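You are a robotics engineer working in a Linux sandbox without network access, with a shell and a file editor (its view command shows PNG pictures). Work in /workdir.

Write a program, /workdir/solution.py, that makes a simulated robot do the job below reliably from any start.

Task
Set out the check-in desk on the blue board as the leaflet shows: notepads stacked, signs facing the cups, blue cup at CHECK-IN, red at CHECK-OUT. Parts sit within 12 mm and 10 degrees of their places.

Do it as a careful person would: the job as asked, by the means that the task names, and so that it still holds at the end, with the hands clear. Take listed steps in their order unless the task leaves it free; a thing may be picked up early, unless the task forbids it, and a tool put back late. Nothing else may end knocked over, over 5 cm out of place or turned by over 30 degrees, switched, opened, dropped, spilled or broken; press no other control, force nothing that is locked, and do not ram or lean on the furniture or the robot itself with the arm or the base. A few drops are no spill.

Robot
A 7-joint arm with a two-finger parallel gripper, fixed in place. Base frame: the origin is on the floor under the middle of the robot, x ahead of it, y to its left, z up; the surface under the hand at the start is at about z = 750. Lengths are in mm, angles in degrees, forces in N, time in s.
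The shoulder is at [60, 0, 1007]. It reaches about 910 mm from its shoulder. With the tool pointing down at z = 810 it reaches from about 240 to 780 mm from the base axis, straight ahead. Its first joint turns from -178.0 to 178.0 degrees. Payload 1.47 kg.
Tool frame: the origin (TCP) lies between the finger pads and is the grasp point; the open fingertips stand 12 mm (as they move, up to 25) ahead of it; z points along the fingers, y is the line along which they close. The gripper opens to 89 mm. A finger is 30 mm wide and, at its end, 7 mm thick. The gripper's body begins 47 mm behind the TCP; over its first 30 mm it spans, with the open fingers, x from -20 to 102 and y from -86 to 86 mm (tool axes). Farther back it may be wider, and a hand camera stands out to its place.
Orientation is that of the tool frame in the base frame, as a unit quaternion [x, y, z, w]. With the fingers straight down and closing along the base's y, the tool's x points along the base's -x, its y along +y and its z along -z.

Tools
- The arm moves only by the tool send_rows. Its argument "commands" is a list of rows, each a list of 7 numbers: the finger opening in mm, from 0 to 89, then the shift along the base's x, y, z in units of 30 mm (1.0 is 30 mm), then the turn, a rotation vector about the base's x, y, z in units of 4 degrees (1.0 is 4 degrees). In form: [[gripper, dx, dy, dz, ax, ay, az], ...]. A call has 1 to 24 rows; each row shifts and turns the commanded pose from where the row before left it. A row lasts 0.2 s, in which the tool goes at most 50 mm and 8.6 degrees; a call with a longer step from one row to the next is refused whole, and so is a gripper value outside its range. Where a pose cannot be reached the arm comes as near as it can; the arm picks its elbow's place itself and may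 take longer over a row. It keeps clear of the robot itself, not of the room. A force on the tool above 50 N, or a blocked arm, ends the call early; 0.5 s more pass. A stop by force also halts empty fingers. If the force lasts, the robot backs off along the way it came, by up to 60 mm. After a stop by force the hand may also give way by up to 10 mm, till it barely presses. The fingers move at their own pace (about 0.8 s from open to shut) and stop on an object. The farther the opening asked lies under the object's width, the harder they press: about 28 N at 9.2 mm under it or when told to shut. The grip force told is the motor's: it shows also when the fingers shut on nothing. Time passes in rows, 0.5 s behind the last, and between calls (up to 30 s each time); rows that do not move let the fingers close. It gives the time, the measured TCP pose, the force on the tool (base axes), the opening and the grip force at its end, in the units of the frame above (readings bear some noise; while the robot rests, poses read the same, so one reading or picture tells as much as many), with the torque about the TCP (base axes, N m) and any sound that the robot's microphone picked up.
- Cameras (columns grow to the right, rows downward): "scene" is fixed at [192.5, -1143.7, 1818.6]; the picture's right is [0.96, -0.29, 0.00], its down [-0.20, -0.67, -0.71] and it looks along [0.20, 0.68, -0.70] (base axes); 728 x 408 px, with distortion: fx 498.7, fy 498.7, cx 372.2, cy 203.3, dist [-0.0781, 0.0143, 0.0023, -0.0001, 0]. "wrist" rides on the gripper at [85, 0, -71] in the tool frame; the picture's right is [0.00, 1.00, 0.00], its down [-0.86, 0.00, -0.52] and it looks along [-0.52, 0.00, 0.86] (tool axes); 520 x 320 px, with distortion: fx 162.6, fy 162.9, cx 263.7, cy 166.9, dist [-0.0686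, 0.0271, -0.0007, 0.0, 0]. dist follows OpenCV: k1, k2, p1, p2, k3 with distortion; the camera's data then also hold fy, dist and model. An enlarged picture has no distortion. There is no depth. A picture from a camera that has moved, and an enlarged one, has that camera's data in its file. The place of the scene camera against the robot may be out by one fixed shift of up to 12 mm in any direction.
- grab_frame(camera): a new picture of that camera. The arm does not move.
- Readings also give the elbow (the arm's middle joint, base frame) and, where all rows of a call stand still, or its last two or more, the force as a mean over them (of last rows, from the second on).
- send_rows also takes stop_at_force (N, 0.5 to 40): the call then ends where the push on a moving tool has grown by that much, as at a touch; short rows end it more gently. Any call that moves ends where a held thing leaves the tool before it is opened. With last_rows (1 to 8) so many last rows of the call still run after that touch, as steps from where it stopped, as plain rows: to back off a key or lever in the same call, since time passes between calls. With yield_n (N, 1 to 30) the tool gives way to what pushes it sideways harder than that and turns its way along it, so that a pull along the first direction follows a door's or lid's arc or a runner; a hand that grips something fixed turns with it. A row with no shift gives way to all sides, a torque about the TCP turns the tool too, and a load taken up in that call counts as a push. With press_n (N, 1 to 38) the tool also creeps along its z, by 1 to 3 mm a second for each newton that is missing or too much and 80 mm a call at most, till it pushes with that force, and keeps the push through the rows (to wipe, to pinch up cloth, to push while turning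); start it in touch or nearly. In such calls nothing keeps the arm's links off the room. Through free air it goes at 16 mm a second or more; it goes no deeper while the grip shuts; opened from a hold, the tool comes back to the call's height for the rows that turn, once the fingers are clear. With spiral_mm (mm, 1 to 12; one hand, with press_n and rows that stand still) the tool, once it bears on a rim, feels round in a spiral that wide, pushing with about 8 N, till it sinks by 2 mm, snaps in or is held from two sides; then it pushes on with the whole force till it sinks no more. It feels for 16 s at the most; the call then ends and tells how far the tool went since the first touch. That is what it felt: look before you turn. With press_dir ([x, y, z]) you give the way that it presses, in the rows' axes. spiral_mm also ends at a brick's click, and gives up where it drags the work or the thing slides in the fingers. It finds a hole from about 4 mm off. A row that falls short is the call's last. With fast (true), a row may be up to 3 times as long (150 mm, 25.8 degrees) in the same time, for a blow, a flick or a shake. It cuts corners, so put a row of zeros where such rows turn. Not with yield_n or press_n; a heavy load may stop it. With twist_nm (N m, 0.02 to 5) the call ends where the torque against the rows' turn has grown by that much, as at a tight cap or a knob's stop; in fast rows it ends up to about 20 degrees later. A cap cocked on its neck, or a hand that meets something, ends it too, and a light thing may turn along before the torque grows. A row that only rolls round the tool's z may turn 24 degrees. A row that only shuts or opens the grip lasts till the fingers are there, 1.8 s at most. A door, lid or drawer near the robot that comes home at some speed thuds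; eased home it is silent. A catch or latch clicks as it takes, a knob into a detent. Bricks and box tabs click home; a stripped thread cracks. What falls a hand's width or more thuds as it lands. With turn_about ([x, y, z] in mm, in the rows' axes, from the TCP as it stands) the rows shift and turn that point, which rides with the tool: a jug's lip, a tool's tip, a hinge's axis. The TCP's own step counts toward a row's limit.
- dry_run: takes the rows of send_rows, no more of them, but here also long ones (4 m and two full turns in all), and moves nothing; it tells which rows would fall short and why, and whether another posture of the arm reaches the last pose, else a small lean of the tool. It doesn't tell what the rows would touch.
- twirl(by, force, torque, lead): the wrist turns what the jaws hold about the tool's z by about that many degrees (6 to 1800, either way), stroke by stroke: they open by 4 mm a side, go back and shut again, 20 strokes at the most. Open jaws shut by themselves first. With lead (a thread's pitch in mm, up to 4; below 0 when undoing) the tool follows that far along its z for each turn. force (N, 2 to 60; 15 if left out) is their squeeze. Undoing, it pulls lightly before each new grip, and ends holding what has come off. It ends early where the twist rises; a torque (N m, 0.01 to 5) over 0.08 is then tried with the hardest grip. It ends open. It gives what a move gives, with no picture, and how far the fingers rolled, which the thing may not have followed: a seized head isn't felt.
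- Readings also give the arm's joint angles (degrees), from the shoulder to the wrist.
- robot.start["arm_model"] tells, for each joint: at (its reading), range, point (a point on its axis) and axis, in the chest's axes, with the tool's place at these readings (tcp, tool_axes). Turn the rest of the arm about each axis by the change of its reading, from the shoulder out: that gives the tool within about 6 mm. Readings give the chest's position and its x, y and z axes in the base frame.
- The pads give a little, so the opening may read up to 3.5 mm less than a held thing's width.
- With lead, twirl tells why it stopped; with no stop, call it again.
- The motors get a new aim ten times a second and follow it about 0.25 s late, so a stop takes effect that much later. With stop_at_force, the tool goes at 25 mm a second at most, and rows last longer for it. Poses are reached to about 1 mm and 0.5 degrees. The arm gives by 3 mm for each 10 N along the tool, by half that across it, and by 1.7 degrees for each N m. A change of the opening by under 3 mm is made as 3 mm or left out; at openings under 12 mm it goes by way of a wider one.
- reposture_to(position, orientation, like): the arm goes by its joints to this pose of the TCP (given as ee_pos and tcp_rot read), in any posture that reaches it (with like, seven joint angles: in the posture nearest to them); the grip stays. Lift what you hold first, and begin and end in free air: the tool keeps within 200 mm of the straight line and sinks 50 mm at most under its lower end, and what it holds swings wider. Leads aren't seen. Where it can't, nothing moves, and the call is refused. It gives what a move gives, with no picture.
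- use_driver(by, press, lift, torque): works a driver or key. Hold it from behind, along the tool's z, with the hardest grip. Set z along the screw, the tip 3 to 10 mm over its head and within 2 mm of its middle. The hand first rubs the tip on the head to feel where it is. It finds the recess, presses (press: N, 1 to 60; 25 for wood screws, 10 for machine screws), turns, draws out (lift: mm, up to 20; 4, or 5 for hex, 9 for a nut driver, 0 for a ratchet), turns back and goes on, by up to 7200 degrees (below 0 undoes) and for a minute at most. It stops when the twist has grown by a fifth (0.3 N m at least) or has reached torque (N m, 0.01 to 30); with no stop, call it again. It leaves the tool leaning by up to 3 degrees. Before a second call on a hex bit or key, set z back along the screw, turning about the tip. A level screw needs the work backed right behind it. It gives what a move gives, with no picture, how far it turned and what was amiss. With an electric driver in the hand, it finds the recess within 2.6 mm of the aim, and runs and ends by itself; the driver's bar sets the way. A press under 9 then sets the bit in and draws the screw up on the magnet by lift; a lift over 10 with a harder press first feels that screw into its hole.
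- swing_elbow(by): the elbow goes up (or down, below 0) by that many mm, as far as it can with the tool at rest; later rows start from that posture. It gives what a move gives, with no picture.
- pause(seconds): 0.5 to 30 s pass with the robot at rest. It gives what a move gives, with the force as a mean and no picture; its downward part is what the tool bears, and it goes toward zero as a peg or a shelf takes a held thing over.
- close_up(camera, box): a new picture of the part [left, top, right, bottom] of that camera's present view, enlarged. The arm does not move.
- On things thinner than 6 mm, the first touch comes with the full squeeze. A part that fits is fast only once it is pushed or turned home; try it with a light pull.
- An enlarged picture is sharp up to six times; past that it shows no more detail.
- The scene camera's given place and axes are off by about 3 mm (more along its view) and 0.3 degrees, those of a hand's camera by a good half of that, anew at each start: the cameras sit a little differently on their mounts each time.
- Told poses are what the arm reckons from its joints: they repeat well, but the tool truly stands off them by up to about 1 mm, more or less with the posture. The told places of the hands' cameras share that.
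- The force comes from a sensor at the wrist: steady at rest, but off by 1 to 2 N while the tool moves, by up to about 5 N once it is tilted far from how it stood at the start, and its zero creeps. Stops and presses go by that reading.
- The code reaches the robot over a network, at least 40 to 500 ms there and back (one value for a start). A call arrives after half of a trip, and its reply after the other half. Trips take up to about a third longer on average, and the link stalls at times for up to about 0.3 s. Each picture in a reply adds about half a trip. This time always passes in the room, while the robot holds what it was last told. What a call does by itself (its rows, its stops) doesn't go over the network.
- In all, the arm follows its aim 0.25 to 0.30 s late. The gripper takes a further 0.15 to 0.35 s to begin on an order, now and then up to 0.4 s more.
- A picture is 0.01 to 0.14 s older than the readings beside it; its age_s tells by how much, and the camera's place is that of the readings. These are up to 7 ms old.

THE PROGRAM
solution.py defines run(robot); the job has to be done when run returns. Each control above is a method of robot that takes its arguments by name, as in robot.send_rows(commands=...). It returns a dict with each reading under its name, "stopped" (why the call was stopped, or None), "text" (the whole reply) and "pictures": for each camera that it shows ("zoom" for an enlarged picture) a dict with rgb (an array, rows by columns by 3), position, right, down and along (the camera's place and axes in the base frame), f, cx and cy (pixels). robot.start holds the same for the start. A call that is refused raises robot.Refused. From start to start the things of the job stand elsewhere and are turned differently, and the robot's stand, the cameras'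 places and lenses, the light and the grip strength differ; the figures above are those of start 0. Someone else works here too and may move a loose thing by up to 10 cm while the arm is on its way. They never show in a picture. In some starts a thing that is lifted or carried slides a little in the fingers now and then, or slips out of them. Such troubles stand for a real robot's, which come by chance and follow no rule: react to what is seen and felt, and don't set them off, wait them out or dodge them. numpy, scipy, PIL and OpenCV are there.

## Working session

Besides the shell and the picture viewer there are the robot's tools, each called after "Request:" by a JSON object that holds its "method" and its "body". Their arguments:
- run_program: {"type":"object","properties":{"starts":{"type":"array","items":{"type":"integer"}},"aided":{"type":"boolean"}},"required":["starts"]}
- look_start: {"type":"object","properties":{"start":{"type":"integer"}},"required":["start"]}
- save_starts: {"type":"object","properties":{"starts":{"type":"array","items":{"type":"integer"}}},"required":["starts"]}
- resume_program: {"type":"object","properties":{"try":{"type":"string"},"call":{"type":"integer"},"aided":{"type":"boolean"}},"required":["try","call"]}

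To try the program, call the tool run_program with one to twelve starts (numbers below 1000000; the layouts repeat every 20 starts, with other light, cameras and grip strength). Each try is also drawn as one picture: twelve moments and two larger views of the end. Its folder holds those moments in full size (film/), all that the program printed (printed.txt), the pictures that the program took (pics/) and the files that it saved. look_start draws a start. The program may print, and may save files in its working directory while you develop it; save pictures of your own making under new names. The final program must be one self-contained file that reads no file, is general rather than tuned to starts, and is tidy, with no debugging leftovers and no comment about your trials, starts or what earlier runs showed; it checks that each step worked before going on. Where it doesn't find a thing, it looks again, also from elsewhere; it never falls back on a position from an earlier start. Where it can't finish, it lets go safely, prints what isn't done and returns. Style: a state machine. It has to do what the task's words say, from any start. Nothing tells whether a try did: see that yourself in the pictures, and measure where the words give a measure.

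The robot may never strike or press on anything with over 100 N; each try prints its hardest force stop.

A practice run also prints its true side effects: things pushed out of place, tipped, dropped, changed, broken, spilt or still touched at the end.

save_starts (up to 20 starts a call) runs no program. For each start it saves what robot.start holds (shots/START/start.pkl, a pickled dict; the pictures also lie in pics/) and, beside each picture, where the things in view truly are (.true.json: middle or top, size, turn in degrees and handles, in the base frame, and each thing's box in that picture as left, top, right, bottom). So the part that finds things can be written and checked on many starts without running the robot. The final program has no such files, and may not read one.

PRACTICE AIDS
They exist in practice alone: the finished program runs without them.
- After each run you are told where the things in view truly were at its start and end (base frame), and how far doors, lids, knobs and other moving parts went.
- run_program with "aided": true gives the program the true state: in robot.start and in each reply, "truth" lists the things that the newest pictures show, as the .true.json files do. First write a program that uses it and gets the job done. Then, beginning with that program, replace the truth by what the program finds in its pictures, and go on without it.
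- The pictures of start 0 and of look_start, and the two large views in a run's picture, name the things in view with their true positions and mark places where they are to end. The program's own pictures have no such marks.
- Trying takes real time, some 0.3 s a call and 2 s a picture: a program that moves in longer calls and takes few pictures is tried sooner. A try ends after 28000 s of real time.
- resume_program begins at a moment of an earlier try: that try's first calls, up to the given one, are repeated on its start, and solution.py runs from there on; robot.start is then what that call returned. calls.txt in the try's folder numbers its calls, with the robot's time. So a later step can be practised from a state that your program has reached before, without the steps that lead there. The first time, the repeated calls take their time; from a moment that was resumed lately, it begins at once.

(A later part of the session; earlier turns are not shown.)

```bash
cd /workdir && cat src/e_find.py src/f_desk.py
```

```text
BOARD_LINES = np.vstack(
    [mark(ring(radius, 0, x, y), UP, BRIGHT_LINE, 9) for x, y, radius in (
        (115, 200, 45), (-140, 150, 32), (-140, -150, 32), (-140, 0, 25))]
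    + [mark(oblong(x - a, x + a, y - b, y + b, 0), UP, BRIGHT_LINE, 9) for x, y, a, b in (
        (115, -200, 74, 30), (-50, 150, 38, 107), (-50, -150, 38, 107))]
    + [mark(oblong(-200, 200, -270, 270, -1.5), UP, STEP, 18)])
WORK_AREA = (170, -800), (920, 650)
SEATED, LEVEL, PROPPED, LOOSE = (0.3, 0.1), (3, 0.1), (1.5, 1.5), (10, 10)   # by how much a part's height and tilt are in doubt
MOUNT_PLAY = {"wrist": np.array([1.5, 1.5, 1.5, 0.15, 0.15, 0.15]), "scene": np.array([8, 8, 8, 0.35, 0.35, 0.35])}


def balance(views, camera):
    """Takes the paler spots in front of the robot for white; most of them are the desk's top."""
    points = np.array(list(itertools.product(range(230, 800, 12), range(-450, 350, 12), [TABLE])))
    seen = np.vstack([view.rgb[view.index(points)][view.shows(points)] for view in views if view.camera is camera])
    paleness = seen.min(1)
    camera.white = np.median(seen[paleness > np.percentile(paleness, 50)], 0)


def align_board(views, board, reach, swing):
    traces = [trace for trace in (trace_lines(view, board, BOARD_LINES, reach + 5 * swing) for view in views) if trace]
    if not traces:
        return board, 0.0
    trials = trial_moves(reach, swing)
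    scores = best_trial(traces, [pose_rates(trace, board) for trace in traces], trials, reach / 6)
    return board @ small_move(trials[scores.argmax()]), scores.max()


def calibrate(views, board, cameras):
    """Fits the board's pose and the cameras' mounts to the printed outlines."""
    apparent, _ = align_board([view for view in views if view.camera is cameras["scene"]], board, 24, 0)
    scene = next(view for view in views if view.camera is cameras["scene"])
    mounts = {"wrist": np.zeros(6), "scene": np.r_[(board - apparent)[:3, 3] @ scene.told[:3, :3], 0, 0, 0]}
    spread = np.r_[50, 50, 0.01, 0.01, 0.01, 20, MOUNT_PLAY["wrist"], MOUNT_PLAY["scene"]]
    for blurs in ((5, 4, 3, 2), (2.5, 2, 1.5, 1), (1, 1, 1)):
        for name, camera in cameras.items():
            camera.correction = small_move(mounts[name])
        traces = [trace for trace in (trace_lines(view, board, BOARD_LINES, 2 * blurs[0]) for view in views) if trace]
        rates = []
        for trace in traces:
            view = trace.view
            mount = 10 * trace.rates([view.project(trace.points, view.frame @ small_move(0.1 * unit)) for unit in np.eye(6)])
            rates.append(np.hstack([pose_rates(trace, board)] + [mount * (view.camera is cameras[name]) for name in mounts]))
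        change, share = settle(traces, rates, np.zeros(18), spread, blurs, np.r_[np.zeros(6), mounts["wrist"], mounts["scene"]])
        board = board @ small_move(change[:6])
        mounts = {"wrist": mounts["wrist"] + change[6:12], "scene": mounts["scene"] + change[12:]}
    for name, camera in cameras.items():
        camera.correction = small_move(mounts[name])
    DBG("  calibrated", board[:3, 3].round(1), round(yaw_of(board), 2), mounts["wrist"].round(2), mounts["scene"].round(2), round(share, 2))
    return board, share


@dataclass
class Sighting:
    frame: np.ndarray
    edges: float      # the share of the part's lines that the pictures show in that pose
    colours: float    # the same for its colours
    coverage: float   # how much of the part is in sight, summed over the views

    @property
    def score(self):
        return self.edges * self.colours


def middle_of(look):
    corners = np.vstack([piece.corners for piece in look])
    return (corners.min(0) + corners.max(0)) / 2


def resting(look, attitude):
    """The frame of a part that is turned so, with its middle over the origin and its lowest point level with it."""
    T = attitude @ shift(*-middle_of(look))
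    return shift(0, 0, -min(apply(T, piece.corners)[:, 2].min() for piece in look)) @ T


def trace_part(view, look, T, reach, others):
    """The traces of a part's lines in a view, and the share of those lines that is in sight."""
    eye = apply(inverse(T), view.frame[:3, 3])
    lines = [piece.lines(eye) for piece in look]
    length = sum(rows[:, 13].sum() for rows in lines)
    if look is not LOOKS["pot"]:
        for piece in look:
            lines = [rows if piece is own else rows[~piece.hides(eye, rows[:, :3])] for own, rows in zip(look, lines)]
    trace = trace_lines(view, T, np.vstack(lines), reach, others)
    return trace, trace.length / length if trace else 0.0


def colour_share(views, look, T, others):
    """How well the spots on a part have their colours."""
    sums, counts = {}, {}
    for view, piece in itertools.product(views, look):
        sight = apply(inverse(T), view.frame[:3, 3]) - piece.spots
        facing = (sight * piece.normals).sum(1) / np.linalg.norm(sight, axis=1)
        spots = apply(T, piece.spots)
        weight = np.clip(facing - 0.15, 0, None) * view.shows(spots, others + [(own, T) for own in look if own is not piece and look is not LOOKS["pot"]])
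        found = view.colours[view.index(spots)] / 255
        for colour in set(piece.colours):
            some = piece.colours == colour
            sums[colour] = sums.get(colour, 0) + weight[some] @ found[some, COLOURS.index(colour)]
            counts[colour] = counts.get(colour, 0) + weight[some].sum()
    shares = {colour: (sums[colour] + 1.5) / (counts[colour] + 2) for colour in sums}
    weights = [np.sqrt(counts[colour]) + 1e-3 for colour in shares]
    return float(np.exp(np.average(np.log(list(shares.values())), weights=weights)))


def fit(views, look, T, reach, swing, others=(), play=SEATED):
    """The pose near T in which a part's lines lie best on the pictures. `play` lets its height and tilt change."""
    others = [(piece, frame) for piece, frame in others if np.linalg.norm((frame - T)[:3, 3]) < 250]
    size = max(np.linalg.norm(piece.corners - middle_of(look), axis=1).max() for piece in look)
    spread = np.array([30, 30, play[0], play[1], play[1], 20 if swing else 0.01])
    for wide in (True, False):
        pivot = shift(*apply(T, middle_of(look)))
        traced = [trace_part(view, look, T, reach + size * np.radians(swing) * 0.7 if wide else 4, others) for view in views]
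        traces = [trace for trace, _ in traced if trace]
        if not traces:
            return Sighting(T, 0.0, 0.0, 0.0)
        views, rates = [trace.view for trace in traces], [pose_rates(trace, pivot) for trace in traces]
        change = np.zeros(6)
        if wide and play is LOOSE:
            change = tumble(traces, rates, reach, swing)
        elif wide:
            trials = trial_moves(reach, swing)
            change = trials[best_trial(traces, rates, trials, reach / 6).argmax()]
        change, share = settle(traces, rates, change, spread, (2.5, 1.8, 1.2) if wide else (1.5, 1.2, 1.0, 1.0))
        T = pivot @ small_move(change) @ inverse(pivot) @ T
    return Sighting(T, share, colour_share(views, look, T, others), sum(share for _, share in traced))


class ColourVolume:
    """For a grid of points over the desk, the colours that the views show there on average."""
    CELL, LAYER, LAYERS = 5.0, 12.0, 12

    def __init__(self, views, low, high):
        self.low = np.array([*low, TABLE + 4.0])
        axes = [np.arange(a, b, self.CELL) for a, b in zip(low, high)] + [self.low[2] + self.LAYER * np.arange(self.LAYERS)]
        points = np.stack(np.meshgrid(*axes, indexing="ij"), -1).astype(np.float32)
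        total, count = np.zeros(points.shape[:3] + (len(COLOURS),), np.uint16), np.zeros(points.shape[:3], np.float32)
        for view in views:
            index = view.index(points)
            shown = view.unhidden[index]
            total[shown] += view.colours[index[0][shown], index[1][shown]]
            count += shown
        self.maps = np.ascontiguousarray((total / (255 * (count[..., None] + 0.2))).transpose(3, 2, 0, 1), np.float32)
        self.padded = np.pad(self.maps, ((0, 0), (0, 0), (32, 32), (32, 32)))

    def mean(self, colour, points):
        """For each place on the grid, the mean of a colour over the points laid round it."""
        _, _, rows, columns = self.maps.shape
        cells = (points[:, :2] / self.CELL).round().astype(int) + 32
        layers = np.clip(((points[:, 2] - self.low[2]) / self.LAYER).round(), 0, self.LAYERS - 1).astype(int)
        maps = self.padded[COLOURS.index(colour)]
        return sum(maps[k, i:i + rows, j:j + columns] for (i, j), k in zip(cells, layers)) / len(points)

    def places(self, look, poses, contrast):
        """The frames, of the given poses shifted over the desk, in which the colours suit the part; the best first.

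        `contrast` is the bonus for a white part that has no white round it."""
        spots, normals, colours = (np.concatenate([getattr(piece, key) for piece in look]) for key in ("spots", "normals", "colours"))
        corners = np.vstack([piece.corners for piece in look])
        headings = ring(1, 0)[:-1:2]
        scores = np.zeros((len(poses), *self.maps.shape[2:]), np.float32)
        for score, T in zip(scores, poses):
            shown = (normals @ T[:3, :3].T)[:, 2] > -0.3
            groups = {colour: apply(T, spots[shown & (colours == colour)]) for colour in set(colours[shown])}
            if groups:
                main = min(groups, key=lambda colour: (colour in ("white", "dark"), -len(groups[colour])))
                lettered = main.endswith("ink")
                weights = [1 if lettered else np.sqrt(len(points)) for points in groups.values()]
                inside = np.average([np.log(self.mean(colour, points[::len(points) // 30 + 1]) + 0.05) for colour, points in groups.items()], 0, weights)
                outline = apply(T, corners)
                around = outline[(outline @ headings.T).argmax(0)] * [1, 1, 0] + 14 * headings + [0, 0, groups[main][:, 2].mean()]
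                score[:] = (np.exp(inside) - 0.6 * (not lettered) * self.mean(main, around)
                            + contrast * ("white" in groups) * (1 - self.mean("white", around)))
        shapes = np.array([apply(T, [(0, 0, 0), (0, 0, 50), (50, 0, 0)]) for T in poses])
        while scores.max() > 0.15:
            k, i, j = np.unravel_index(scores.argmax(), scores.shape)
            yield shift(*(self.low[:2] + self.CELL * np.array([i, j]))) @ poses[k]
            alike = np.linalg.norm(shapes - shapes[k], axis=2).max(1) < 24
            scores[alike, max(i - 4, 0):i + 5, max(j - 4, 0):j + 5] = 0


def find_board(views, cameras):
    """The board's frame, or None. Calibrates the cameras on the way."""
    for camera in cameras.values():
        balance(views, camera)
    volume = ColourVolume(views, *WORK_AREA)
    mask = cv2.morphologyEx((volume.maps[COLOURS.index("board"), 0] > 0.4).astype(np.uint8), cv2.MORPH_OPEN, np.ones((3, 3)))
    count, labels = cv2.connectedComponents(cv2.morphologyEx(mask, cv2.MORPH_CLOSE, np.ones((7, 7))))
    if count < 2:
        return None
    cells = np.argwhere(labels == np.bincount(labels[labels > 0]).argmax())
    middle, sides, angle = cv2.minAreaRect((volume.low[:2] + volume.CELL * cells).astype(np.float32))
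    guess = flat(*middle, TABLE + BOARD_THICKNESS, angle + 90 * (sides[0] > sides[1]))
    close = [view for view in views if view.camera is cameras["wrist"]]
    board, _ = max((align_board(close, guess @ turn("z", half), 18, 3) for half in (0, 180)), key=lambda found: found[1])
    board, share = calibrate(views, board, cameras)
    return board if share > 0.3 else None


# --------------------------------------------------------------------------
# What is where on the desk
# --------------------------------------------------------------------------

CONVINCING, SURE = 0.3, 0.45
RESTS = {"notepad": PAD_REST, "sign": SIGN_REST}
LEVELS = {"notepad": (PAD_REST, 0, RAIL_HEIGHT, RAIL_HEIGHT + PAD_THICKNESS), "sign": (SIGN_REST, 0)}
BEARERS = {"notepad": ("notepad rest", "rack", "notepad"), "cup": ("holder", "cup")}
TILTS = {"round": [(0, pitch) for pitch in (0, 25, 50, 75, 95, 180)],   # roll and pitch in which fallen parts are looked for
         "eraser": list(itertools.product(range(-90, 91, 30), (-20, 0, 20))),
         "sign": list(itertools.product((-12, 0, 12), range(-50, 51, 25))),
         "notepad": list(itertools.product((-12, 0, 12), repeat=2))}
SLIDES = {"sign": [(0, y) for y in (-50, -25, 25, 50)], "eraser": [(-20, 0), (20, 0)]}   # lengthwise, where edges tell little
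GOES_ON = {"upper notepad": "lower notepad", "blue cup": "CHECK-IN holder", "red cup": "CHECK-OUT holder"}


@dataclass(eq=False)
class Part:
    name: str
    kind: str
    place: np.ndarray          # the frame that the leaflet gives it
    origin: np.ndarray = None  # where it was first found
    frame: np.ndarray = None   # where it was last known to be
    located: bool = False      # whether that is believed to hold now
    taken: bool = False        # whether it has been in the hand
    searches: int = 0
    tries: int = 0
    failed: tuple = ()         # its frame and the tool's in each try that went wrong

    @property
    def fallen(self):
        return self.frame is not None and bool(tilt_of(self.frame) > 3)

    def failures(self):
        """The tool's frames in the tries that failed with the part where it is now."""
        return [tool for frame, tool in self.failed if self.offset(frame)[0] < 15]

    def offset(self, frame):
        """Its distance and its angle from a frame."""
        move, spin = difference(frame, self.frame)
        if self.kind in ROUND:
            return np.linalg.norm(move), tilt_of(inverse(frame) @ self.frame)
        return np.linalg.norm(move), np.linalg.norm(spin)

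    def is_home(self, slack=0.0):
        """Whether it was at its place when last seen, with room to spare for errors of sight."""
        if self.frame is None:
            return False
        x, y, z = (self.frame - self.place)[:3, 3]
        return max(np.hypot(x, y), abs(z)) < 8.5 + slack and self.offset(self.place)[1] < 6.5 + slack


class Desk:
    def __init__(self, board):
        self.board = board
        self.parts = [Part(name, kind, board @ shift(*place)) for name, kind, place in LEAFLET]
        self.fixtures = [("table", shift(0, 0, TABLE)), ("board", board), ("rack", board)]
        self.blue, self.red = self.part("blue cup"), self.part("red cup")
        self.nested = False

    def part(self, name):
        return next((part for part in self.parts if part.name == name), None)

    def moving_with(self, part):
        return [self.blue, self.red] if self.nested and part is self.blue else [part]

    def look(self, part):
        if part.kind == "cup" and self.nested:
            return LOOKS["nested " + part.name]
        return LOOKS[part.name if part.name in LOOKS else part.kind]

    def note(self, part, frame):
        part.frame, part.located = frame, True
        if part.kind == "cup" and self.nested:
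            other, rise = (self.red, NESTING) if part is self.blue else (self.blue, -NESTING)
            other.frame, other.located = frame @ shift(0, 0, rise), True
        if part.origin is None:
            part.origin = frame
        if not part.taken and part.kind in RESTS and frame[2, 3] > TABLE + RESTS[part.kind] - 5:
            rest = part.kind + " rest"
            if not any(kind == rest and np.linalg.norm((T - frame)[:3, 3]) < 10 for kind, T in self.fixtures):
                self.fixtures.append((rest, frame))

    def doubt(self, part):
        for doubted in [self.blue, self.red] if part.kind == "cup" else [part]:
            doubted.located = False

    def target(self, part):
        """Where to set the part down: a cup goes where its holder truly stands."""
        if part.kind == "cup":
            return flat(*self.part(GOES_ON[part.name]).frame[:2, 3], part.place[2, 3], yaw_of(part.place))
        return part.place

    def spare_spots(self, part):
        """A few frames, far from other things, at which a part can be stood up."""
        spots = [other.origin[:3, 3] for other in self.parts if other.origin is not None and other.origin[2, 3] < TABLE + 3]
        spots += list(apply(self.board, list(itertools.product((-120, -50, 20), range(-200, 201, 100), [0]))))
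        things = [o for o in self.obstacles(self.moving_with(part)) if o[0] not in GROUND]
        frames = [flat(*spot, yaw) for spot in spots for yaw in ([0] if part.kind in ROUND else range(0, 360, 45))]
        gaps = clearance(things, frames, hull_points(part.kind))
        return [frames[i] for i in np.argsort(-gaps)[:6 if part.kind in ROUND else 40] if gaps[i] > 20]

    def is_placed(self, part, slack=0.0):
        return part.located and part.is_home(slack) and not (part is self.red and self.nested)

    def has_base(self, part):
        return part.name not in GOES_ON or self.is_placed(self.part(GOES_ON[part.name]), 2)

    def blocker(self, part):
        """A stray part that is in the way at this one's place, or None."""
        hull = apply(part.place, hull_points(part.kind)[:, :3])
        strays = [other for other in self.parts if other.located and not other.is_home(2) and other not in self.moving_with(part)]
        return next((other for other in strays if distance([(other.kind, other.frame)], hull).min() < 3), None)

    def is_ready_for(self, part):
        return self.has_base(part) and self.blocker(part) is None

    def is_covered(self, part):
        """Whether the part that belongs on this one lay on it when last seen."""
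        return any(GOES_ON.get(other.name) == part.name and other.frame is not None and part.frame is not None
                   and np.linalg.norm((other.frame - part.frame)[:3, 3]) < 15 for other in self.parts)

    def obstacles(self, without=()):
        """The parts, the fixtures, and the room behind them all that is left to the leaflet."""
        back = max([320] + [apply(inverse(self.board), part.origin[:3, 3])[0] + 45 for part in self.parts
                            if part.kind in ROUND and part.origin is not None])
        return (self.fixtures + [("screen", self.board @ shift(back, 0, -BOARD_THICKNESS) @ turn("y", 27))]
                + [(part.kind, part.frame) for part in self.parts if part.frame is not None and part not in without])

    def around(self, part, frame):
        """The obstacles to the hand while it has the part in this frame; not what bears the part or lies in it."""
        hull = apply(frame, hull_points(part.kind)[:, :3])
        return [o for o in self.obstacles([part]) if o[0] not in BEARERS.get(part.kind, ()) or distance([o], hull).min() > 8]

    def in_front_of(self, part):
        """The pieces of other parts that may hide this one."""
        return [(piece, other.frame) for other in self.parts for piece in self.look(other)
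                if other.located and other is not part and other.kind != "pot"
                and not (self.nested and other.kind == part.kind == "cup")]

    def levels(self, kind, point):
        """The heights at which a part of this kind can stand over a point."""
        on_board = (np.abs(apply(inverse(self.board), point)[:2]) < (200, 270)).all()
        in_holder = kind == "cup" and any(part.kind == "holder" and part.located and np.linalg.norm(part.frame[:2, 3] - point[:2]) < 15
                                          for part in self.parts)
        pads = [part.frame[2, 3] + PAD_THICKNESS for part in self.parts if part.kind == "notepad" != kind and part.located
                and (np.abs(apply(inverse(part.frame), point)[:2]) < (PAD_DEPTH / 2, PAD_WIDTH / 2)).all()]
        ground = max(pads, default=TABLE + BOARD_THICKNESS * on_board + HOLDER_FLOOR * in_holder)
        return ground + np.array(LEVELS.get(kind, [0]))

    def is_vacant(self, part, frame):
        """Whether no other part stands where this one would. A cup may stand in a holder, a notepad lie on the other."""
        core = apply(frame, middle_of(self.look(part)))
        for other in self.parts:
            if other is part or not other.located or {other.kind, part.kind} == {"cup", "holder"}:
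                continue
            if other.kind == part.kind == "notepad":
                if (np.abs(frame - other.frame)[:3, 3] < (40, 40, 4)).all():
                    return False
            elif distance([(other.kind, other.frame)], core) < 3:
                return False
        return True

    def sight(self, part, views, frame, reach=12, play=None):
        tilted = tilt_of(frame) > 3
        swing = reach if play is LOOSE else 7 if tilted or part.kind not in ROUND else 0
        return fit(views, self.look(part), frame, reach, swing, self.in_front_of(part), play or (PROPPED if tilted else SEATED))

    def pin_down(self, part, views, guess):
        """The best sighting near a rough guess, standing level on what is there."""
        rough = self.sight(part, views, guess, play=LEVEL).frame
        levels = self.levels(part.kind, rough[:3, 3])
        best = self.sight(part, views, flat(*rough[:2, 3], levels[np.abs(levels - rough[2, 3]).argmin()], yaw_of(rough)), 8)
        if part.kind == "sign" and best.score > CONVINCING / 3:
            along = [self.sight(part, views, best.frame @ shift(0, y)) for y in (-40, -20, 20, 40)]
            best = max([best] + along, key=lambda sighting: sighting.score)
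        return best

    def guesses(self, part, volume, poses, count, contrast=0.0):
        places = itertools.islice(volume.places(self.look(part), poses, contrast), 300)
        return list(itertools.islice((T for T in places if self.is_vacant(part, T)), count))

    def search_standing(self, part, views, volume):
        """Sightings of a part that stands anywhere on the desk."""
        headings = [0] if part.kind in ROUND else range(0, 360, 10)
        poses = [flat(0, 0, TABLE + 2 + level, yaw) for level in LEVELS.get(part.kind, [0])[:2] for yaw in headings]
        found = []
        for guess in self.guesses(part, volume, poses, 25):
            found.append(self.pin_down(part, views, guess))
            if len(found) >= 5 and any(s.score > SURE and self.is_vacant(part, s.frame) for s in found):
                break
        return found

    def search_fallen(self, part, views):
        """Sightings of a part that lies in any way, and on anything, near where it was last."""
        look, poses = self.look(part), []
        for heading, (roll, pitch) in itertools.product(range(0, 360, 15), TILTS.get(part.kind, TILTS["round"])):
            if pitch % 180 or heading == 0 or part.kind not in ROUND:
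                T = resting(look, turn("z", heading) @ turn("x", roll) @ turn("y", pitch))
                poses += [shift(0, 0, TABLE + level) @ T for level in (3, 22, 41)]
        frames = self.guesses(part, ColourVolume(views, part.frame[:2, 3] - 220, part.frame[:2, 3] + 220), poses, 30, 0.2)
        for reach, kept, slides in ((16, 8, []), (12, 3, SLIDES.get(part.kind, [])), (10, 3, []), (6, 1, [])):
            sightings = [self.sight(part, views, T, reach, LOOSE) for T in frames]
            sightings = sorted((s for s in sightings if self.is_vacant(part, s.frame)), key=lambda s: -s.score)[:kept]
            DBG("  fallen", part.name, [(round(s.edges, 2), round(s.colours, 2), round(tilt_of(s.frame))) for s in sightings])
            frames = [s.frame @ shift(*slide) for s in sightings for slide in [(0, 0)] + slides]
        level = [self.pin_down(part, views, flat(*s.frame[:3, 3], yaw_of(s.frame))) for s in sightings if tilt_of(s.frame) < 10]
        return level + [replace(s, edges=0.9 * s.edges) for s in sightings]

    def locate(self, part, searches, needed):
        """Tries one search after another till one is sure, and notes the best sighting if it scores as needed."""
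        found = []
        for search in searches:
            for nested in (True, False) if part is self.blue and not self.red.located else (self.nested and part.kind != "cup",):
                self.nested = nested
                found += [(s, nested) for s in search(part) if s.coverage > 1.4 and self.is_vacant(part, s.frame)]
            if any(s.score > SURE for s, _ in found):
                break
        best, self.nested = max(found, key=lambda pair: pair[0].score, default=(None, self.nested))
        DBG("  found?", part.name, len(searches), best and (best.frame[:3, 3].round(1), round(yaw_of(best.frame), 1), round(best.edges, 2), round(best.colours, 2), round(best.coverage, 1), round(tilt_of(best.frame)), self.nested))
        if best and best.score > needed:
            self.note(part, best.frame)

    def find(self, views):
        """Looks for the parts that are not located: where they were, then standing anywhere, then fallen."""
        volume = cache(lambda: ColourVolume(views, *WORK_AREA))
        searches = [lambda part: [] if part.frame is None else [self.sight(part, views, part.frame)],
                    lambda part: self.search_standing(part, views, volume()),
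                    lambda part: [] if part.frame is None else self.search_fallen(part, views)]
        if not (self.red.located and self.blue.located):
            self.doubt(self.blue)
        for count in (1, 3):
            for part in self.parts:
                if not part.located:
                    self.locate(part, searches[:count], CONVINCING if count > 1 or part.is_home() else SURE)
```

```bash
cd /workdir; cat dev/harness.py dev/drop.py dev/drop_h.py dev/drop_3.py dev/ed.py dev/sum.py dev/show.sh dev/lib2.py dev/cases.py; ls runs | tail -30
```

```text
# ---- development harness (never in the final file) ----
import pickle,traceback,time as _time
np.set_printoptions(suppress=True,linewidth=220)
TNAME={'pen pot':'mesh pen pot','eraser':'whiteboard eraser','lower notepad':'yellow notepad','upper notepad':'yellow notepad','CHECK-IN sign':'check-in sign','CHECK-OUT sign':'check-out sign','CHECK-IN holder':'cup holder','CHECK-OUT holder':'cup holder','blue cup':'blue paper cup','red cup':'red paper cup','hand gel':'hand gel'}
H=dict(truth=[],log=[],job=None,state='')
def true_error(name,T):
    c=[t for ts in H['truth'][-20:][::-1] for t in ts if t['name']==TNAME[name]]
    if not c: return ''
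    newest=[t for ts in H['truth'][-2:] for t in ts if t['name']==TNAME[name]]
    c=newest if newest and (name[-3:] not in('pad','der') or len({str(t['centre']) for t in newest})>1) else c
    t=min(c,key=lambda t:np.linalg.norm(np.r_[t['centre'][:2],t['foot_top_z'][0]]-T[:3,3]))
    yaw=0 if name[-3:] in('pot','der','cup','gel') else wrap(yaw_of(T)-t['yaw']-90*(name!='eraser'))
    return f"ERR {np.r_[T[:3,3]-np.r_[t['centre'][:2],t['foot_top_z'][0]],yaw].round(1)}"+(f" tilt {t['tilt']}" if t['tilt'] else '')
def DBG(*a):
    if a[0]=='STATE':
        H['state']=f'{a[1]} {a[2]}';j=H['job']
        if j.desk and a[1] in('SEARCH','APPROACH'):
            with open('desks.pkl','ab') as f: pickle.dump(dict(tag=H['state'],n=H.get('n'),nested=j.desk.nested,fixtures=j.desk.fixtures,parts=[dict(p.__dict__) for p in j.desk.parts],q=j.arm.joints,tool=j.arm.pose),f)
    if a[0]=='  confirm': a=a[:2]+(a[2][:3,3].round(1),)+a[3:]+(H['state'].split()[0],true_error(a[1],a[2]))
    if a[0]=='  found?' and a[3]: a=a+(true_error(a[1],flat(*a[3][0],a[3][1])),)
    print(' '.join(str(x) for x in a).replace('np.float64','').replace('array',''))
def keep(e):
    with open('stream.pkl','ab') as f: pickle.dump(e,f)
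class Proxy:
    def __init__(s,r): s.r=r;s.start=r.start;s.Refused=r.Refused
    def __getattr__(s,k):
        def f(**kw):
            out=(k=='send_rows' and 'SABOTAGE' in globals() and SABOTAGE(s.r,kw)) or getattr(s.r,k)(**kw)
            if k=='close_up':
                a=H['job'].arm;H['truth']=H['truth'][-30:]+[out.get('truth',[])];H['n']=H.get('n',0)+1
                keep(dict(tag=H['state'],pic=out['pictures']['zoom'],truth=out.get('truth',[]),tool=a.pose,q=a.joints,width=a.width,time=a.reading['time'],cam=kw['camera']))
            return out
        return f
def run(robot):
    t0=_time.process_time();job=H['job']=Job(Proxy(robot))
    if 'PREPARE' in globals(): PREPARE(job)
    try: job.run()
    except Exception: print(traceback.format_exc())
    pickle.dump(dict(board=job.desk and job.desk.board,cams={k:(c.correction,c.white) for k,c in job.eyes.cameras.items()}),open('log.pkl','wb'))
    print('cpu',round(_time.process_time()-t0),'pictures',H.get('n'),'time',job.arm.reading['time'],'MB',__import__('resource').getrusage(0).ru_maxrss//1000)
    print(' '*2600)

# ---- practice only: let parts go during their first carry ----
DROP=dict(done=set(),left=None)
def PREPARE(job):
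    rng=DROP['rng']=np.random.default_rng(int(job.robot.start['pictures']['scene']['rgb'].sum())%100000)
    DROP['names']=CHOOSE_DROPS(rng)
def SABOTAGE(robot,kw):
    job=H['job'];part=job.part
    if not H['state'].startswith('CARRY') or part.name not in DROP['names'] or part.fallen or np.linalg.norm((part.frame-job.plan.goal)[:2,3])<150: return None
    rows=kw['commands']
    if DROP['left'] is None:
        if len(rows)<6 or max(abs(r[1])+abs(r[2]) for r in rows)<0.01: return None
        DROP['left']=int(DROP['rng'].uniform(0.1,0.9)*H['waylen'])
    if DROP['left']>=len(rows)-1 and len(rows)==24: DROP['left']=max(DROP['left']-24,0);return None
    k=min(DROP['left'],len(rows)-2);DROP['left']=None;DROP['names'].remove(part.name)
    w=min(89,job.arm.width+(14 if part.kind!='notepad' else 40))
    k=min(k,19);rows=[r if i<k else [w]+r[1:] for i,r in enumerate(rows[:k+3])]
    out=robot.send_rows(commands=rows+[[w,0,0,0,0,0,0]]*2)
    if part.kind in('notepad','sign'):
        a=Rotation.from_quat(out['tcp_rot']).as_matrix()[:,2]*-0.7
        out=robot.send_rows(commands=[[w,*a.tolist(),0,0,0]]*2)
    robot.pause(seconds=2)
    tr=[t for c in('wrist','scene') for t in robot.grab_frame(camera=c).get('truth',[]) if t['name']==TNAME[part.name] or(part.name=='blue cup' and t['name']=='red paper cup')]
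    out=dict(robot.send_rows(commands=[[job.arm.opening,0,0,0,0,0,0]]*4))
    print('DROPPED',part.name,out['ee_pos'],{str((t['name'][:3],t['centre'],t['tilt'],t['foot_top_z'])) for t in tr if np.linalg.norm(np.subtract(t['centre'],out['ee_pos'])[:2])<300})
    out['stopped']='let go on purpose';return out
_lc=Planner.lowest_carry
def _lc2(*a):
    w=_lc(*a);H['waylen']=len(w) if w else 0;return w
Planner.lowest_carry=_lc2
def CHOOSE_DROPS(rng): return ['CHECK-IN holder','CHECK-OUT holder']*2+list(rng.choice(['eraser','pen pot','hand gel','blue cup','CHECK-IN sign','CHECK-OUT sign'],1))
def CHOOSE_DROPS(rng): return list(rng.choice([n for n,k,_ in LEAFLET if k!='notepad'],3,replace=False))
def edit(p,*pairs):
    p='/workdir/'+p;s=open(p).read()
    for a,b in pairs:
        if isinstance(a,tuple):
            i=s.index(a[0]);j=s.index(a[1],i) if a[1] else len(s);s=s[:i]+b+s[j:]
        else:
            assert s.count(a)==1,(p,a,s.count(a));s=s.replace(a,b)
    open(p,'w').write(s)
"""python3 sum.py 013 : one line per try"""
import sys,glob,re
def short(s): return s.replace('CHECK-','').replace('the ','').replace('there is ','')
for d in sorted(glob.glob(f'/workdir/runs/{sys.argv[1]}_*'),key=lambda d:int(d.split('start')[1])):
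    t=open(d+'/printed.txt').read().splitlines();ev=[];cur=''
    for l in t:
        if l.startswith('STATE'):
            cur=' '.join(l.split()[2:-1])
            if l.split()[1]=='SEARCH' and ev and (ev[-1].startswith('S:') or ':' not in ev[-1]): ev.append('S:'+cur)
            elif l.split()[1]=='SEARCH' and not ev: ev.append('S:'+cur)
        elif l.startswith('DROPPED'): ev.append('D: '+l[8:l.index('[')]+','.join(sorted(set(re.findall(r'\], (\d+), \[',l)))))
        elif l.startswith('cpu'): ev.append(re.sub('pictures.*time','t',l))
        elif not l.startswith(' ') and not l.startswith('stopped') and 'on purpose' not in l: ev.append((f'[{cur}] ' if 'stopped' in l else '')+re.sub('; the commanded.*|stopped in row \d+: ','',l)[:110])
    print(d.split('start')[-1],short(' | '.join(ev)))
#!/bin/bash
# show.sh run pattern before after [nth]
f=/workdir/runs/$1/printed.txt; n=$(grep -n -- "$2" $f | sed -n "${5:-1}p" | cut -d: -f1)
sed -n "$((n-$3>0?n-$3:1)),$((n+$4))p" $f | grep -v '^  fallen' | sed 's/; the commanded pose[^[]*/ /; s/err \[[^]]*\] \[[^]]*\]//; s/  */ /g' | cut -c1-190
from lib import *
def stream(run,name):
    out=[]
    with open(f'/workdir/runs/{run}/{name}.pkl','rb') as f:
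        while f.peek(1): out.append(pickle.load(f))
    return out
def load(run):
    d=pickle.load(open(f'/workdir/runs/{run}/log.pkl','rb'))
    cams={k:Camera(*v) for k,v in d['cams'].items()}
    return d['log'] if 'log' in d else stream(run,'stream'),d['board'],cams
def vw(e,cams):
    b=[apply(e['tool'],x) for x in hand_bodies(e['width'])]
    if e['cam']=='scene': b+=arm_bodies(KIN,e['q'])
    return View(e['pic'],cams[e['cam']],b)
def rgb8(v,g=170): return np.clip(v.rgb/v.camera.white*g,0,255).astype(np.uint8)
def grid(ims,n,path='/workdir/dev/m.png',w=None):
    w=w or max(i.shape[1] for i in ims);ims=[cv2.resize(i,(w,int(i.shape[0]*w/i.shape[1]))) for i in ims];h=max(i.shape[0] for i in ims)
    ims=[np.pad(i,((0,h-i.shape[0]),(0,0),(0,0))) for i in ims]
    while len(ims)%n: ims.append(np.zeros_like(ims[0]))
    cv2.imwrite(path,np.vstack([np.hstack(ims[i:i+n]) for i in range(0,len(ims),n)])[...,::-1])
def desks(run):
    B=pickle.load(open(f'/workdir/runs/{run}/log.pkl','rb'))['board'];out=[]
    for s in stream(run,'desks'):
        d=Desk(B);d.nested=s['nested'];d.fixtures=s['fixtures']
        for p,x in zip(d.parts,s['parts']): p.__dict__.update(x)
        out.append((s['tag'],d,s))
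    return out
from lib2 import *
TN={'pen pot':'mesh pen pot','eraser':'whiteboard eraser','lower notepad':'yellow notepad','upper notepad':'yellow notepad','CHECK-IN sign':'check-in sign','CHECK-OUT sign':'check-out sign','CHECK-IN holder':'cup holder','CHECK-OUT holder':'cup holder','blue cup':'blue paper cup','red cup':'red paper cup','hand gel':'hand gel'}
if __name__=='__main__':
  C=[]
  for s in (62,63,65,66,69):
    L,B,cams=load(f'014_start{s}');i=0;seen=set()
    drops={}
    for l in open(f'/workdir/runs/014_start{s}/printed.txt'):
        if l.startswith('DROPPED'): drops[l[8:l.index('[')-1]]=eval(l[l.index('['):l.index(']')+1])
    while i<len(L):
        j=i
        while j<len(L) and L[j]['tag']==L[i]['tag']: j+=1
        tag=L[i]['tag'];name=tag[7:]
        if tag.startswith('SEARCH') and name in drops and name not in seen:
            seen.add(name);es=L[i:min(j,i+26)]
            tr=[t for e in es[:7] for t in e['truth'] if t['name']==TN[name]]
            if tr:
                t=min(tr,key=lambda t:np.linalg.norm(np.subtract(t['centre'],drops[name])))
                if t['tilt']>2 or t['foot_top_z'][0]>772:
                    allt=things(L[max(0,i-30):i][::-1][:0]+es[:7])
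                    C.append(dict(s=s,name=name,t=t,es=es,cams=cams,B=B,drop=drops[name],all=allt));print(s,name,len(es),t)
        i=j
  pickle.dump(C,open('cases14.pkl','wb'))
  ims=[]
  for c in C:
    vs=[vw(e,c['cams']) for e in c['es'][:7]];P=np.array(c['t']['centre'])
    vs=[v for v in vs if v.shows(P[None])[0]]
    v=min(vs,key=lambda v:np.abs(v.project(P)/v.size-.5).max()+(v.size[0]>600)) if vs else None
    if v: ims.append(crop(v,shift(*P),130,np.zeros(3),260)[0])
  grid(ims,5)
018_start80
018_start81
018_start82
018_start83
018_start84
018_start85
018_start86
018_start87
018_start91
018_start92
019_start100
019_start101
019_start102
019_start103
019_start104
019_start105
019_start106
019_start107
019_start108
019_start109
019_start110
019_start111
020_start112
020_start113
020_start114
020_start115
020_start116
020_start117
020_start118
020_start119
```

```bash
cd /workdir && python3 dev/sum.py 020 | cut -c1-1500; cat dev/t33.py; cat dev/lib.py | head -40; cat dev/t12.py
```

```text
112 [eraser] take: force on tool changed by as much as was asked | D: IN holder 0 | take: IN holder has moved | D: IN holder 0 | D: OUT holder 17 | D: blue cup 0 | The desk is set out. | cpu 109 t 993.3 MB 357
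113 D: IN holder 86 | [IN holder] take: force on tool changed by as much as was asked | [IN holder] take: force on tool changed by as much as was asked | [IN holder] take: force on tool changed by as much as was asked | [IN holder] take: force on tool changed by as much as was asked | [IN holder] take: force on tool changed by as much as was asked | [IN holder] take: force on tool changed by as much as was asked | [IN holder] take: force on tool changed by as much as was asked | [IN holder] take: force on tool changed by as much as was asked | [IN holder] take: force on tool changed by as much as was asked | D: OUT holder 15,86 | Not in place: IN holder, blue cup. | cpu 103 t 1083.3 MB 363
114 D: IN holder 0 | approach: IN holder has moved | take: IN holder has moved | D: IN holder 0 | D: OUT holder 0 | D: OUT holder 0 | D: blue cup 0 | The desk is set out. | cpu 112 t 1166.0 MB 356
115 D: eraser 90 | D: IN holder 0 | D: IN holder 0 | D: OUT holder 0 | D: OUT holder 0 | [hand gel] carry: held thing left tool | The desk is set out. | cpu 113 t 1039.7 MB 356
116 [eraser] carry: held thing left tool | [eraser] carry: held thing left tool | D: IN holder 40 | D: OUT holder 0 | D: OUT holder 0 | search: no free way | search: no free way | search: no free way | search: no free way | search: no free way | search: no free way | search: no free way | search: no free way | search: no free way | search: no free way | search: no free way | D: hand gel 0 | [red cup] carry: held thing left tool | [OUT sign] carry: held thing left tool | search: no free way | search: no free way | search: no free way | search: no free way | search: no free way | search: no free way | The desk is set out. | cpu 180 t 1759.6 MB 362
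117 D: IN holder 0,60 | D: OUT holder 0,15 | approach: OUT sign has moved | D: blue cup 0 | take: fingers did not get blue cup | [blue cup] carry: held thing left tool | carry: red cup did not come along | The desk is set out. | cpu 206 t 1159.0 MB 490
118 approach: eraser has moved | D: OUT sign 3 | D: IN holder 0 | D: OUT holder 4 | approach: OUT holder has moved | take: fingers did not get OUT holder | take: OUT holder has moved | take: OUT holder has moved | The desk is set out. | cpu 253 t 1439.2 MB 502
119 D: OUT sign 27 | D: IN holder 14 | approach: IN sign has moved | D: OUT holder 1 | take: fingers did not get blue cup | [blue cup] carry: held thing left tool | The desk is set out. | cpu 213 t 1232.2 MB 513
from cases import *
P=Planner(KIN)
for s,name,Pt,es,cams in pickle.load(open('cases19.pkl','rb')):
    tag,desk,st=[x for x in desks(f'019_start{s}') if x[0]=='SEARCH '+name][0];p=desk.part(name)
    S.DBG=lambda *a:None
    t0=time.time();desk.find([vw(e,cams) for e in es]);S.DBG=lambda *a:print(*[str(x).replace('np.float64','') for x in a])
    print(s,p.located,apply(p.frame,(0,0,15.5)).round(),Pt,round(tilt_of(p.frame)),round(time.time()-t0))
    for i in range(4):
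        t0=time.time();pl=P.next_move(desk,p)
        if not pl: break
        print('   ->',pl.goal[:3,3].round(),round(tilt_of(pl.goal)),round(time.time()-t0));desk.note(p,pl.goal)
        if p.is_home(): break
import sys,glob,os,pickle,time,types,numpy as np,cv2
from logs import log,NAMES,tframe
from mont import mont
np.set_printoptions(suppress=True,linewidth=200)
S=types.ModuleType('S');sys.modules['S']=S;S.DBG=print
for f in sorted(glob.glob('/workdir/src/[a-g]_*.py')): exec(compile(open(f).read(),f,'exec'),S.__dict__)
globals().update({k:v for k,v in S.__dict__.items() if not k.startswith('__')})
RUNS=[os.path.basename(d) for d in sorted(glob.glob('/workdir/runs/01[01]_*'))]
KIN=Kinematics(pickle.load(open('/workdir/shots/0/start.pkl','rb')))
def is_scene(e): return e['pic']['rgb'].shape[1]>600
def mkview(e,cams):
    parts=[apply(e['tool'],b) for b in hand_bodies(e['width'])]
    if is_scene(e):
        q=KIN.postures(e['tool'])
        if len(q): parts+=S.arm_bodies(KIN,q[np.abs(q[:,4]).argmin()]) if hasattr(S,'arm_bodies') else []
    return View(e['pic'],cams['scene' if is_scene(e) else 'wrist'],parts)
def true_board(L):
    b=[t for e in L for t in e['truth'] if t['name']=='desk board'][0]['centre'];return flat(b[0],b[1],756,0)
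def newcams(): return {k:Camera(np.eye(4),np.full(3,132,np.float32)) for k in('wrist','scene')}
def truecams(d,L):
    C=pickle.load(open('/workdir/dev/truecal.pkl','rb'))[d];cams=newcams();B=true_board(L)
    for k in cams:
        cams[k].correction=small_move(C[k])
    ring_=apply(B,[[x,y,-6] for x in np.arange(-200,230,10) for y in(-285,285)]+[[x,y,-6] for y in np.arange(-270,270,10) for x in(-215,220)])
    for k in cams:
        vals=[]
        for e in L[:20]:
            if is_scene(e)==(k=='scene'):
                v=mkview(e,cams);vals.append(v.rgb[v.index(ring_)][v.shows(ring_)])
        cams[k].white=np.median(np.vstack(vals),0).astype(np.float32)
    return cams
def crop(v,T,half,mid,size=320):
    """picture patch round a part, and a function that maps base points into it"""
    c=apply(T,mid);u=v.project(c);s=size/2/(half*v.focal[0]/((c-v.frame[:3,3])@v.frame[:3,2]))
    A=np.array([[s,0,size/2-s*u[0]],[0,s,size/2-s*u[1]]])
    im=cv2.warpAffine(np.clip(v.rgb/v.camera.white*170,0,255),A,(size,size),flags=cv2.INTER_CUBIC)
    return np.clip(im,0,255).astype(np.uint8),lambda P:v.project(P)@A[:,:2].T+A[:,2]

LOOKOF={'mesh pen pot':'pot','whiteboard eraser':'eraser','yellow notepad':'notepad','hand gel':'gel','check-in sign':'CHECK-IN sign','check-out sign':'CHECK-OUT sign','cup holder':'holder','blue paper cup':'blue cup','red paper cup':'red cup'}
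def things(entries):
from lib import *
import json
S.DBG=lambda *a:None
BY={0:-100,1:-50,2:-50,3:-50,5:-100,11:0,12:-200,14:0,15:-50,18:0,19:0}
from harn import TNAME
def desk_of(d):
    L=log(d);B=true_board(L);desk=Desk(B);T={}
    for e in L[:20]:
        for t in e['truth']:
            if t['name'] in LOOKOF: T[t['name'],round(t['centre'][1],-1)]=t
    for p in desk.parts:
        k=[k for k in T if k[0]==TNAME[p.name]][0];desk.note(p,tframe(T.pop(k)))
    desk.nested=True;return desk
low=lambda desk,T,F,o:clearance([x for x in desk.fixtures if x[0] in GROUND],T@np.array(F),hand_points(o)).min()
S.LOW=-50
if __name__=='__main__':
  P=Planner(KIN);ims=[]
  for d in RUNS[int(sys.argv[1])::2][:int(sys.argv[2])]:
    desk=desk_of(d);row=[];im=np.full((450,500,3),255,np.uint8);px=lambda p:(int(200-p[1]/2.7),int(400-p[0]/2.2))
    cv2.polylines(im,[np.array([px(p) for p in apply(desk.board,oblong(-200,200,-270,270,0))])],0,(0,0,0))
    for i,p in enumerate(desk.parts):
        t0=time.time();tg=desk.target(p)
        pl=P.plan(desk,p,[tg]);pl=pl and [pl]
        if pl:
            g=pl[0].grasp;q=KIN.follow(through([p.frame@T for T in g.way_in]),pl[0].posture[None])[0][-1,0];way=P.lowest_carry(p.frame@g.way_in[-1],q,pl[0].goal@g.landing,p.kind,g,desk.obstacles(desk.moving_with(p)));F=[T@inverse(g.hold) for T in way];z=[apply(T,hull_points(p.kind)[:,:3])[:,2].min()-756 for T in F]
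            row.append(f'{p.kind} c{pl[0].cost:.0f} h{np.mean(z):.0f}/{max(z):.0f} g{low(desk,p.frame,g.way_in[:2],g.opening):.0f}/{low(desk,pl[0].goal,[g.way_out[0],g.landing],g.release):.0f}')
            for T,h in zip(F,z): cv2.circle(im,px(T[:3,3]),int(1+h/25),[int(c) for c in np.random.default_rng(i).integers(0,220,3)],1)
        else: row.append(p.name+' NONE')
        if p is desk.red: desk.nested=False
        desk.note(p,tg)
    print(d,' | '.join(row));ims.append(im)
  mont(ims,3,gamma=1,out=f'm{sys.argv[1]}.png')/workdir/dev/sum.py:13: SyntaxWarning: invalid escape sequence '\d'
  elif not l.startswith(' ') and not l.startswith('stopped') and 'on purpose' not in l: ev.append((f'[{cur}] ' if 'stopped' in l else '')+re.sub('; the commanded.*|stopped in row \d+: ','',l)[:110])
```

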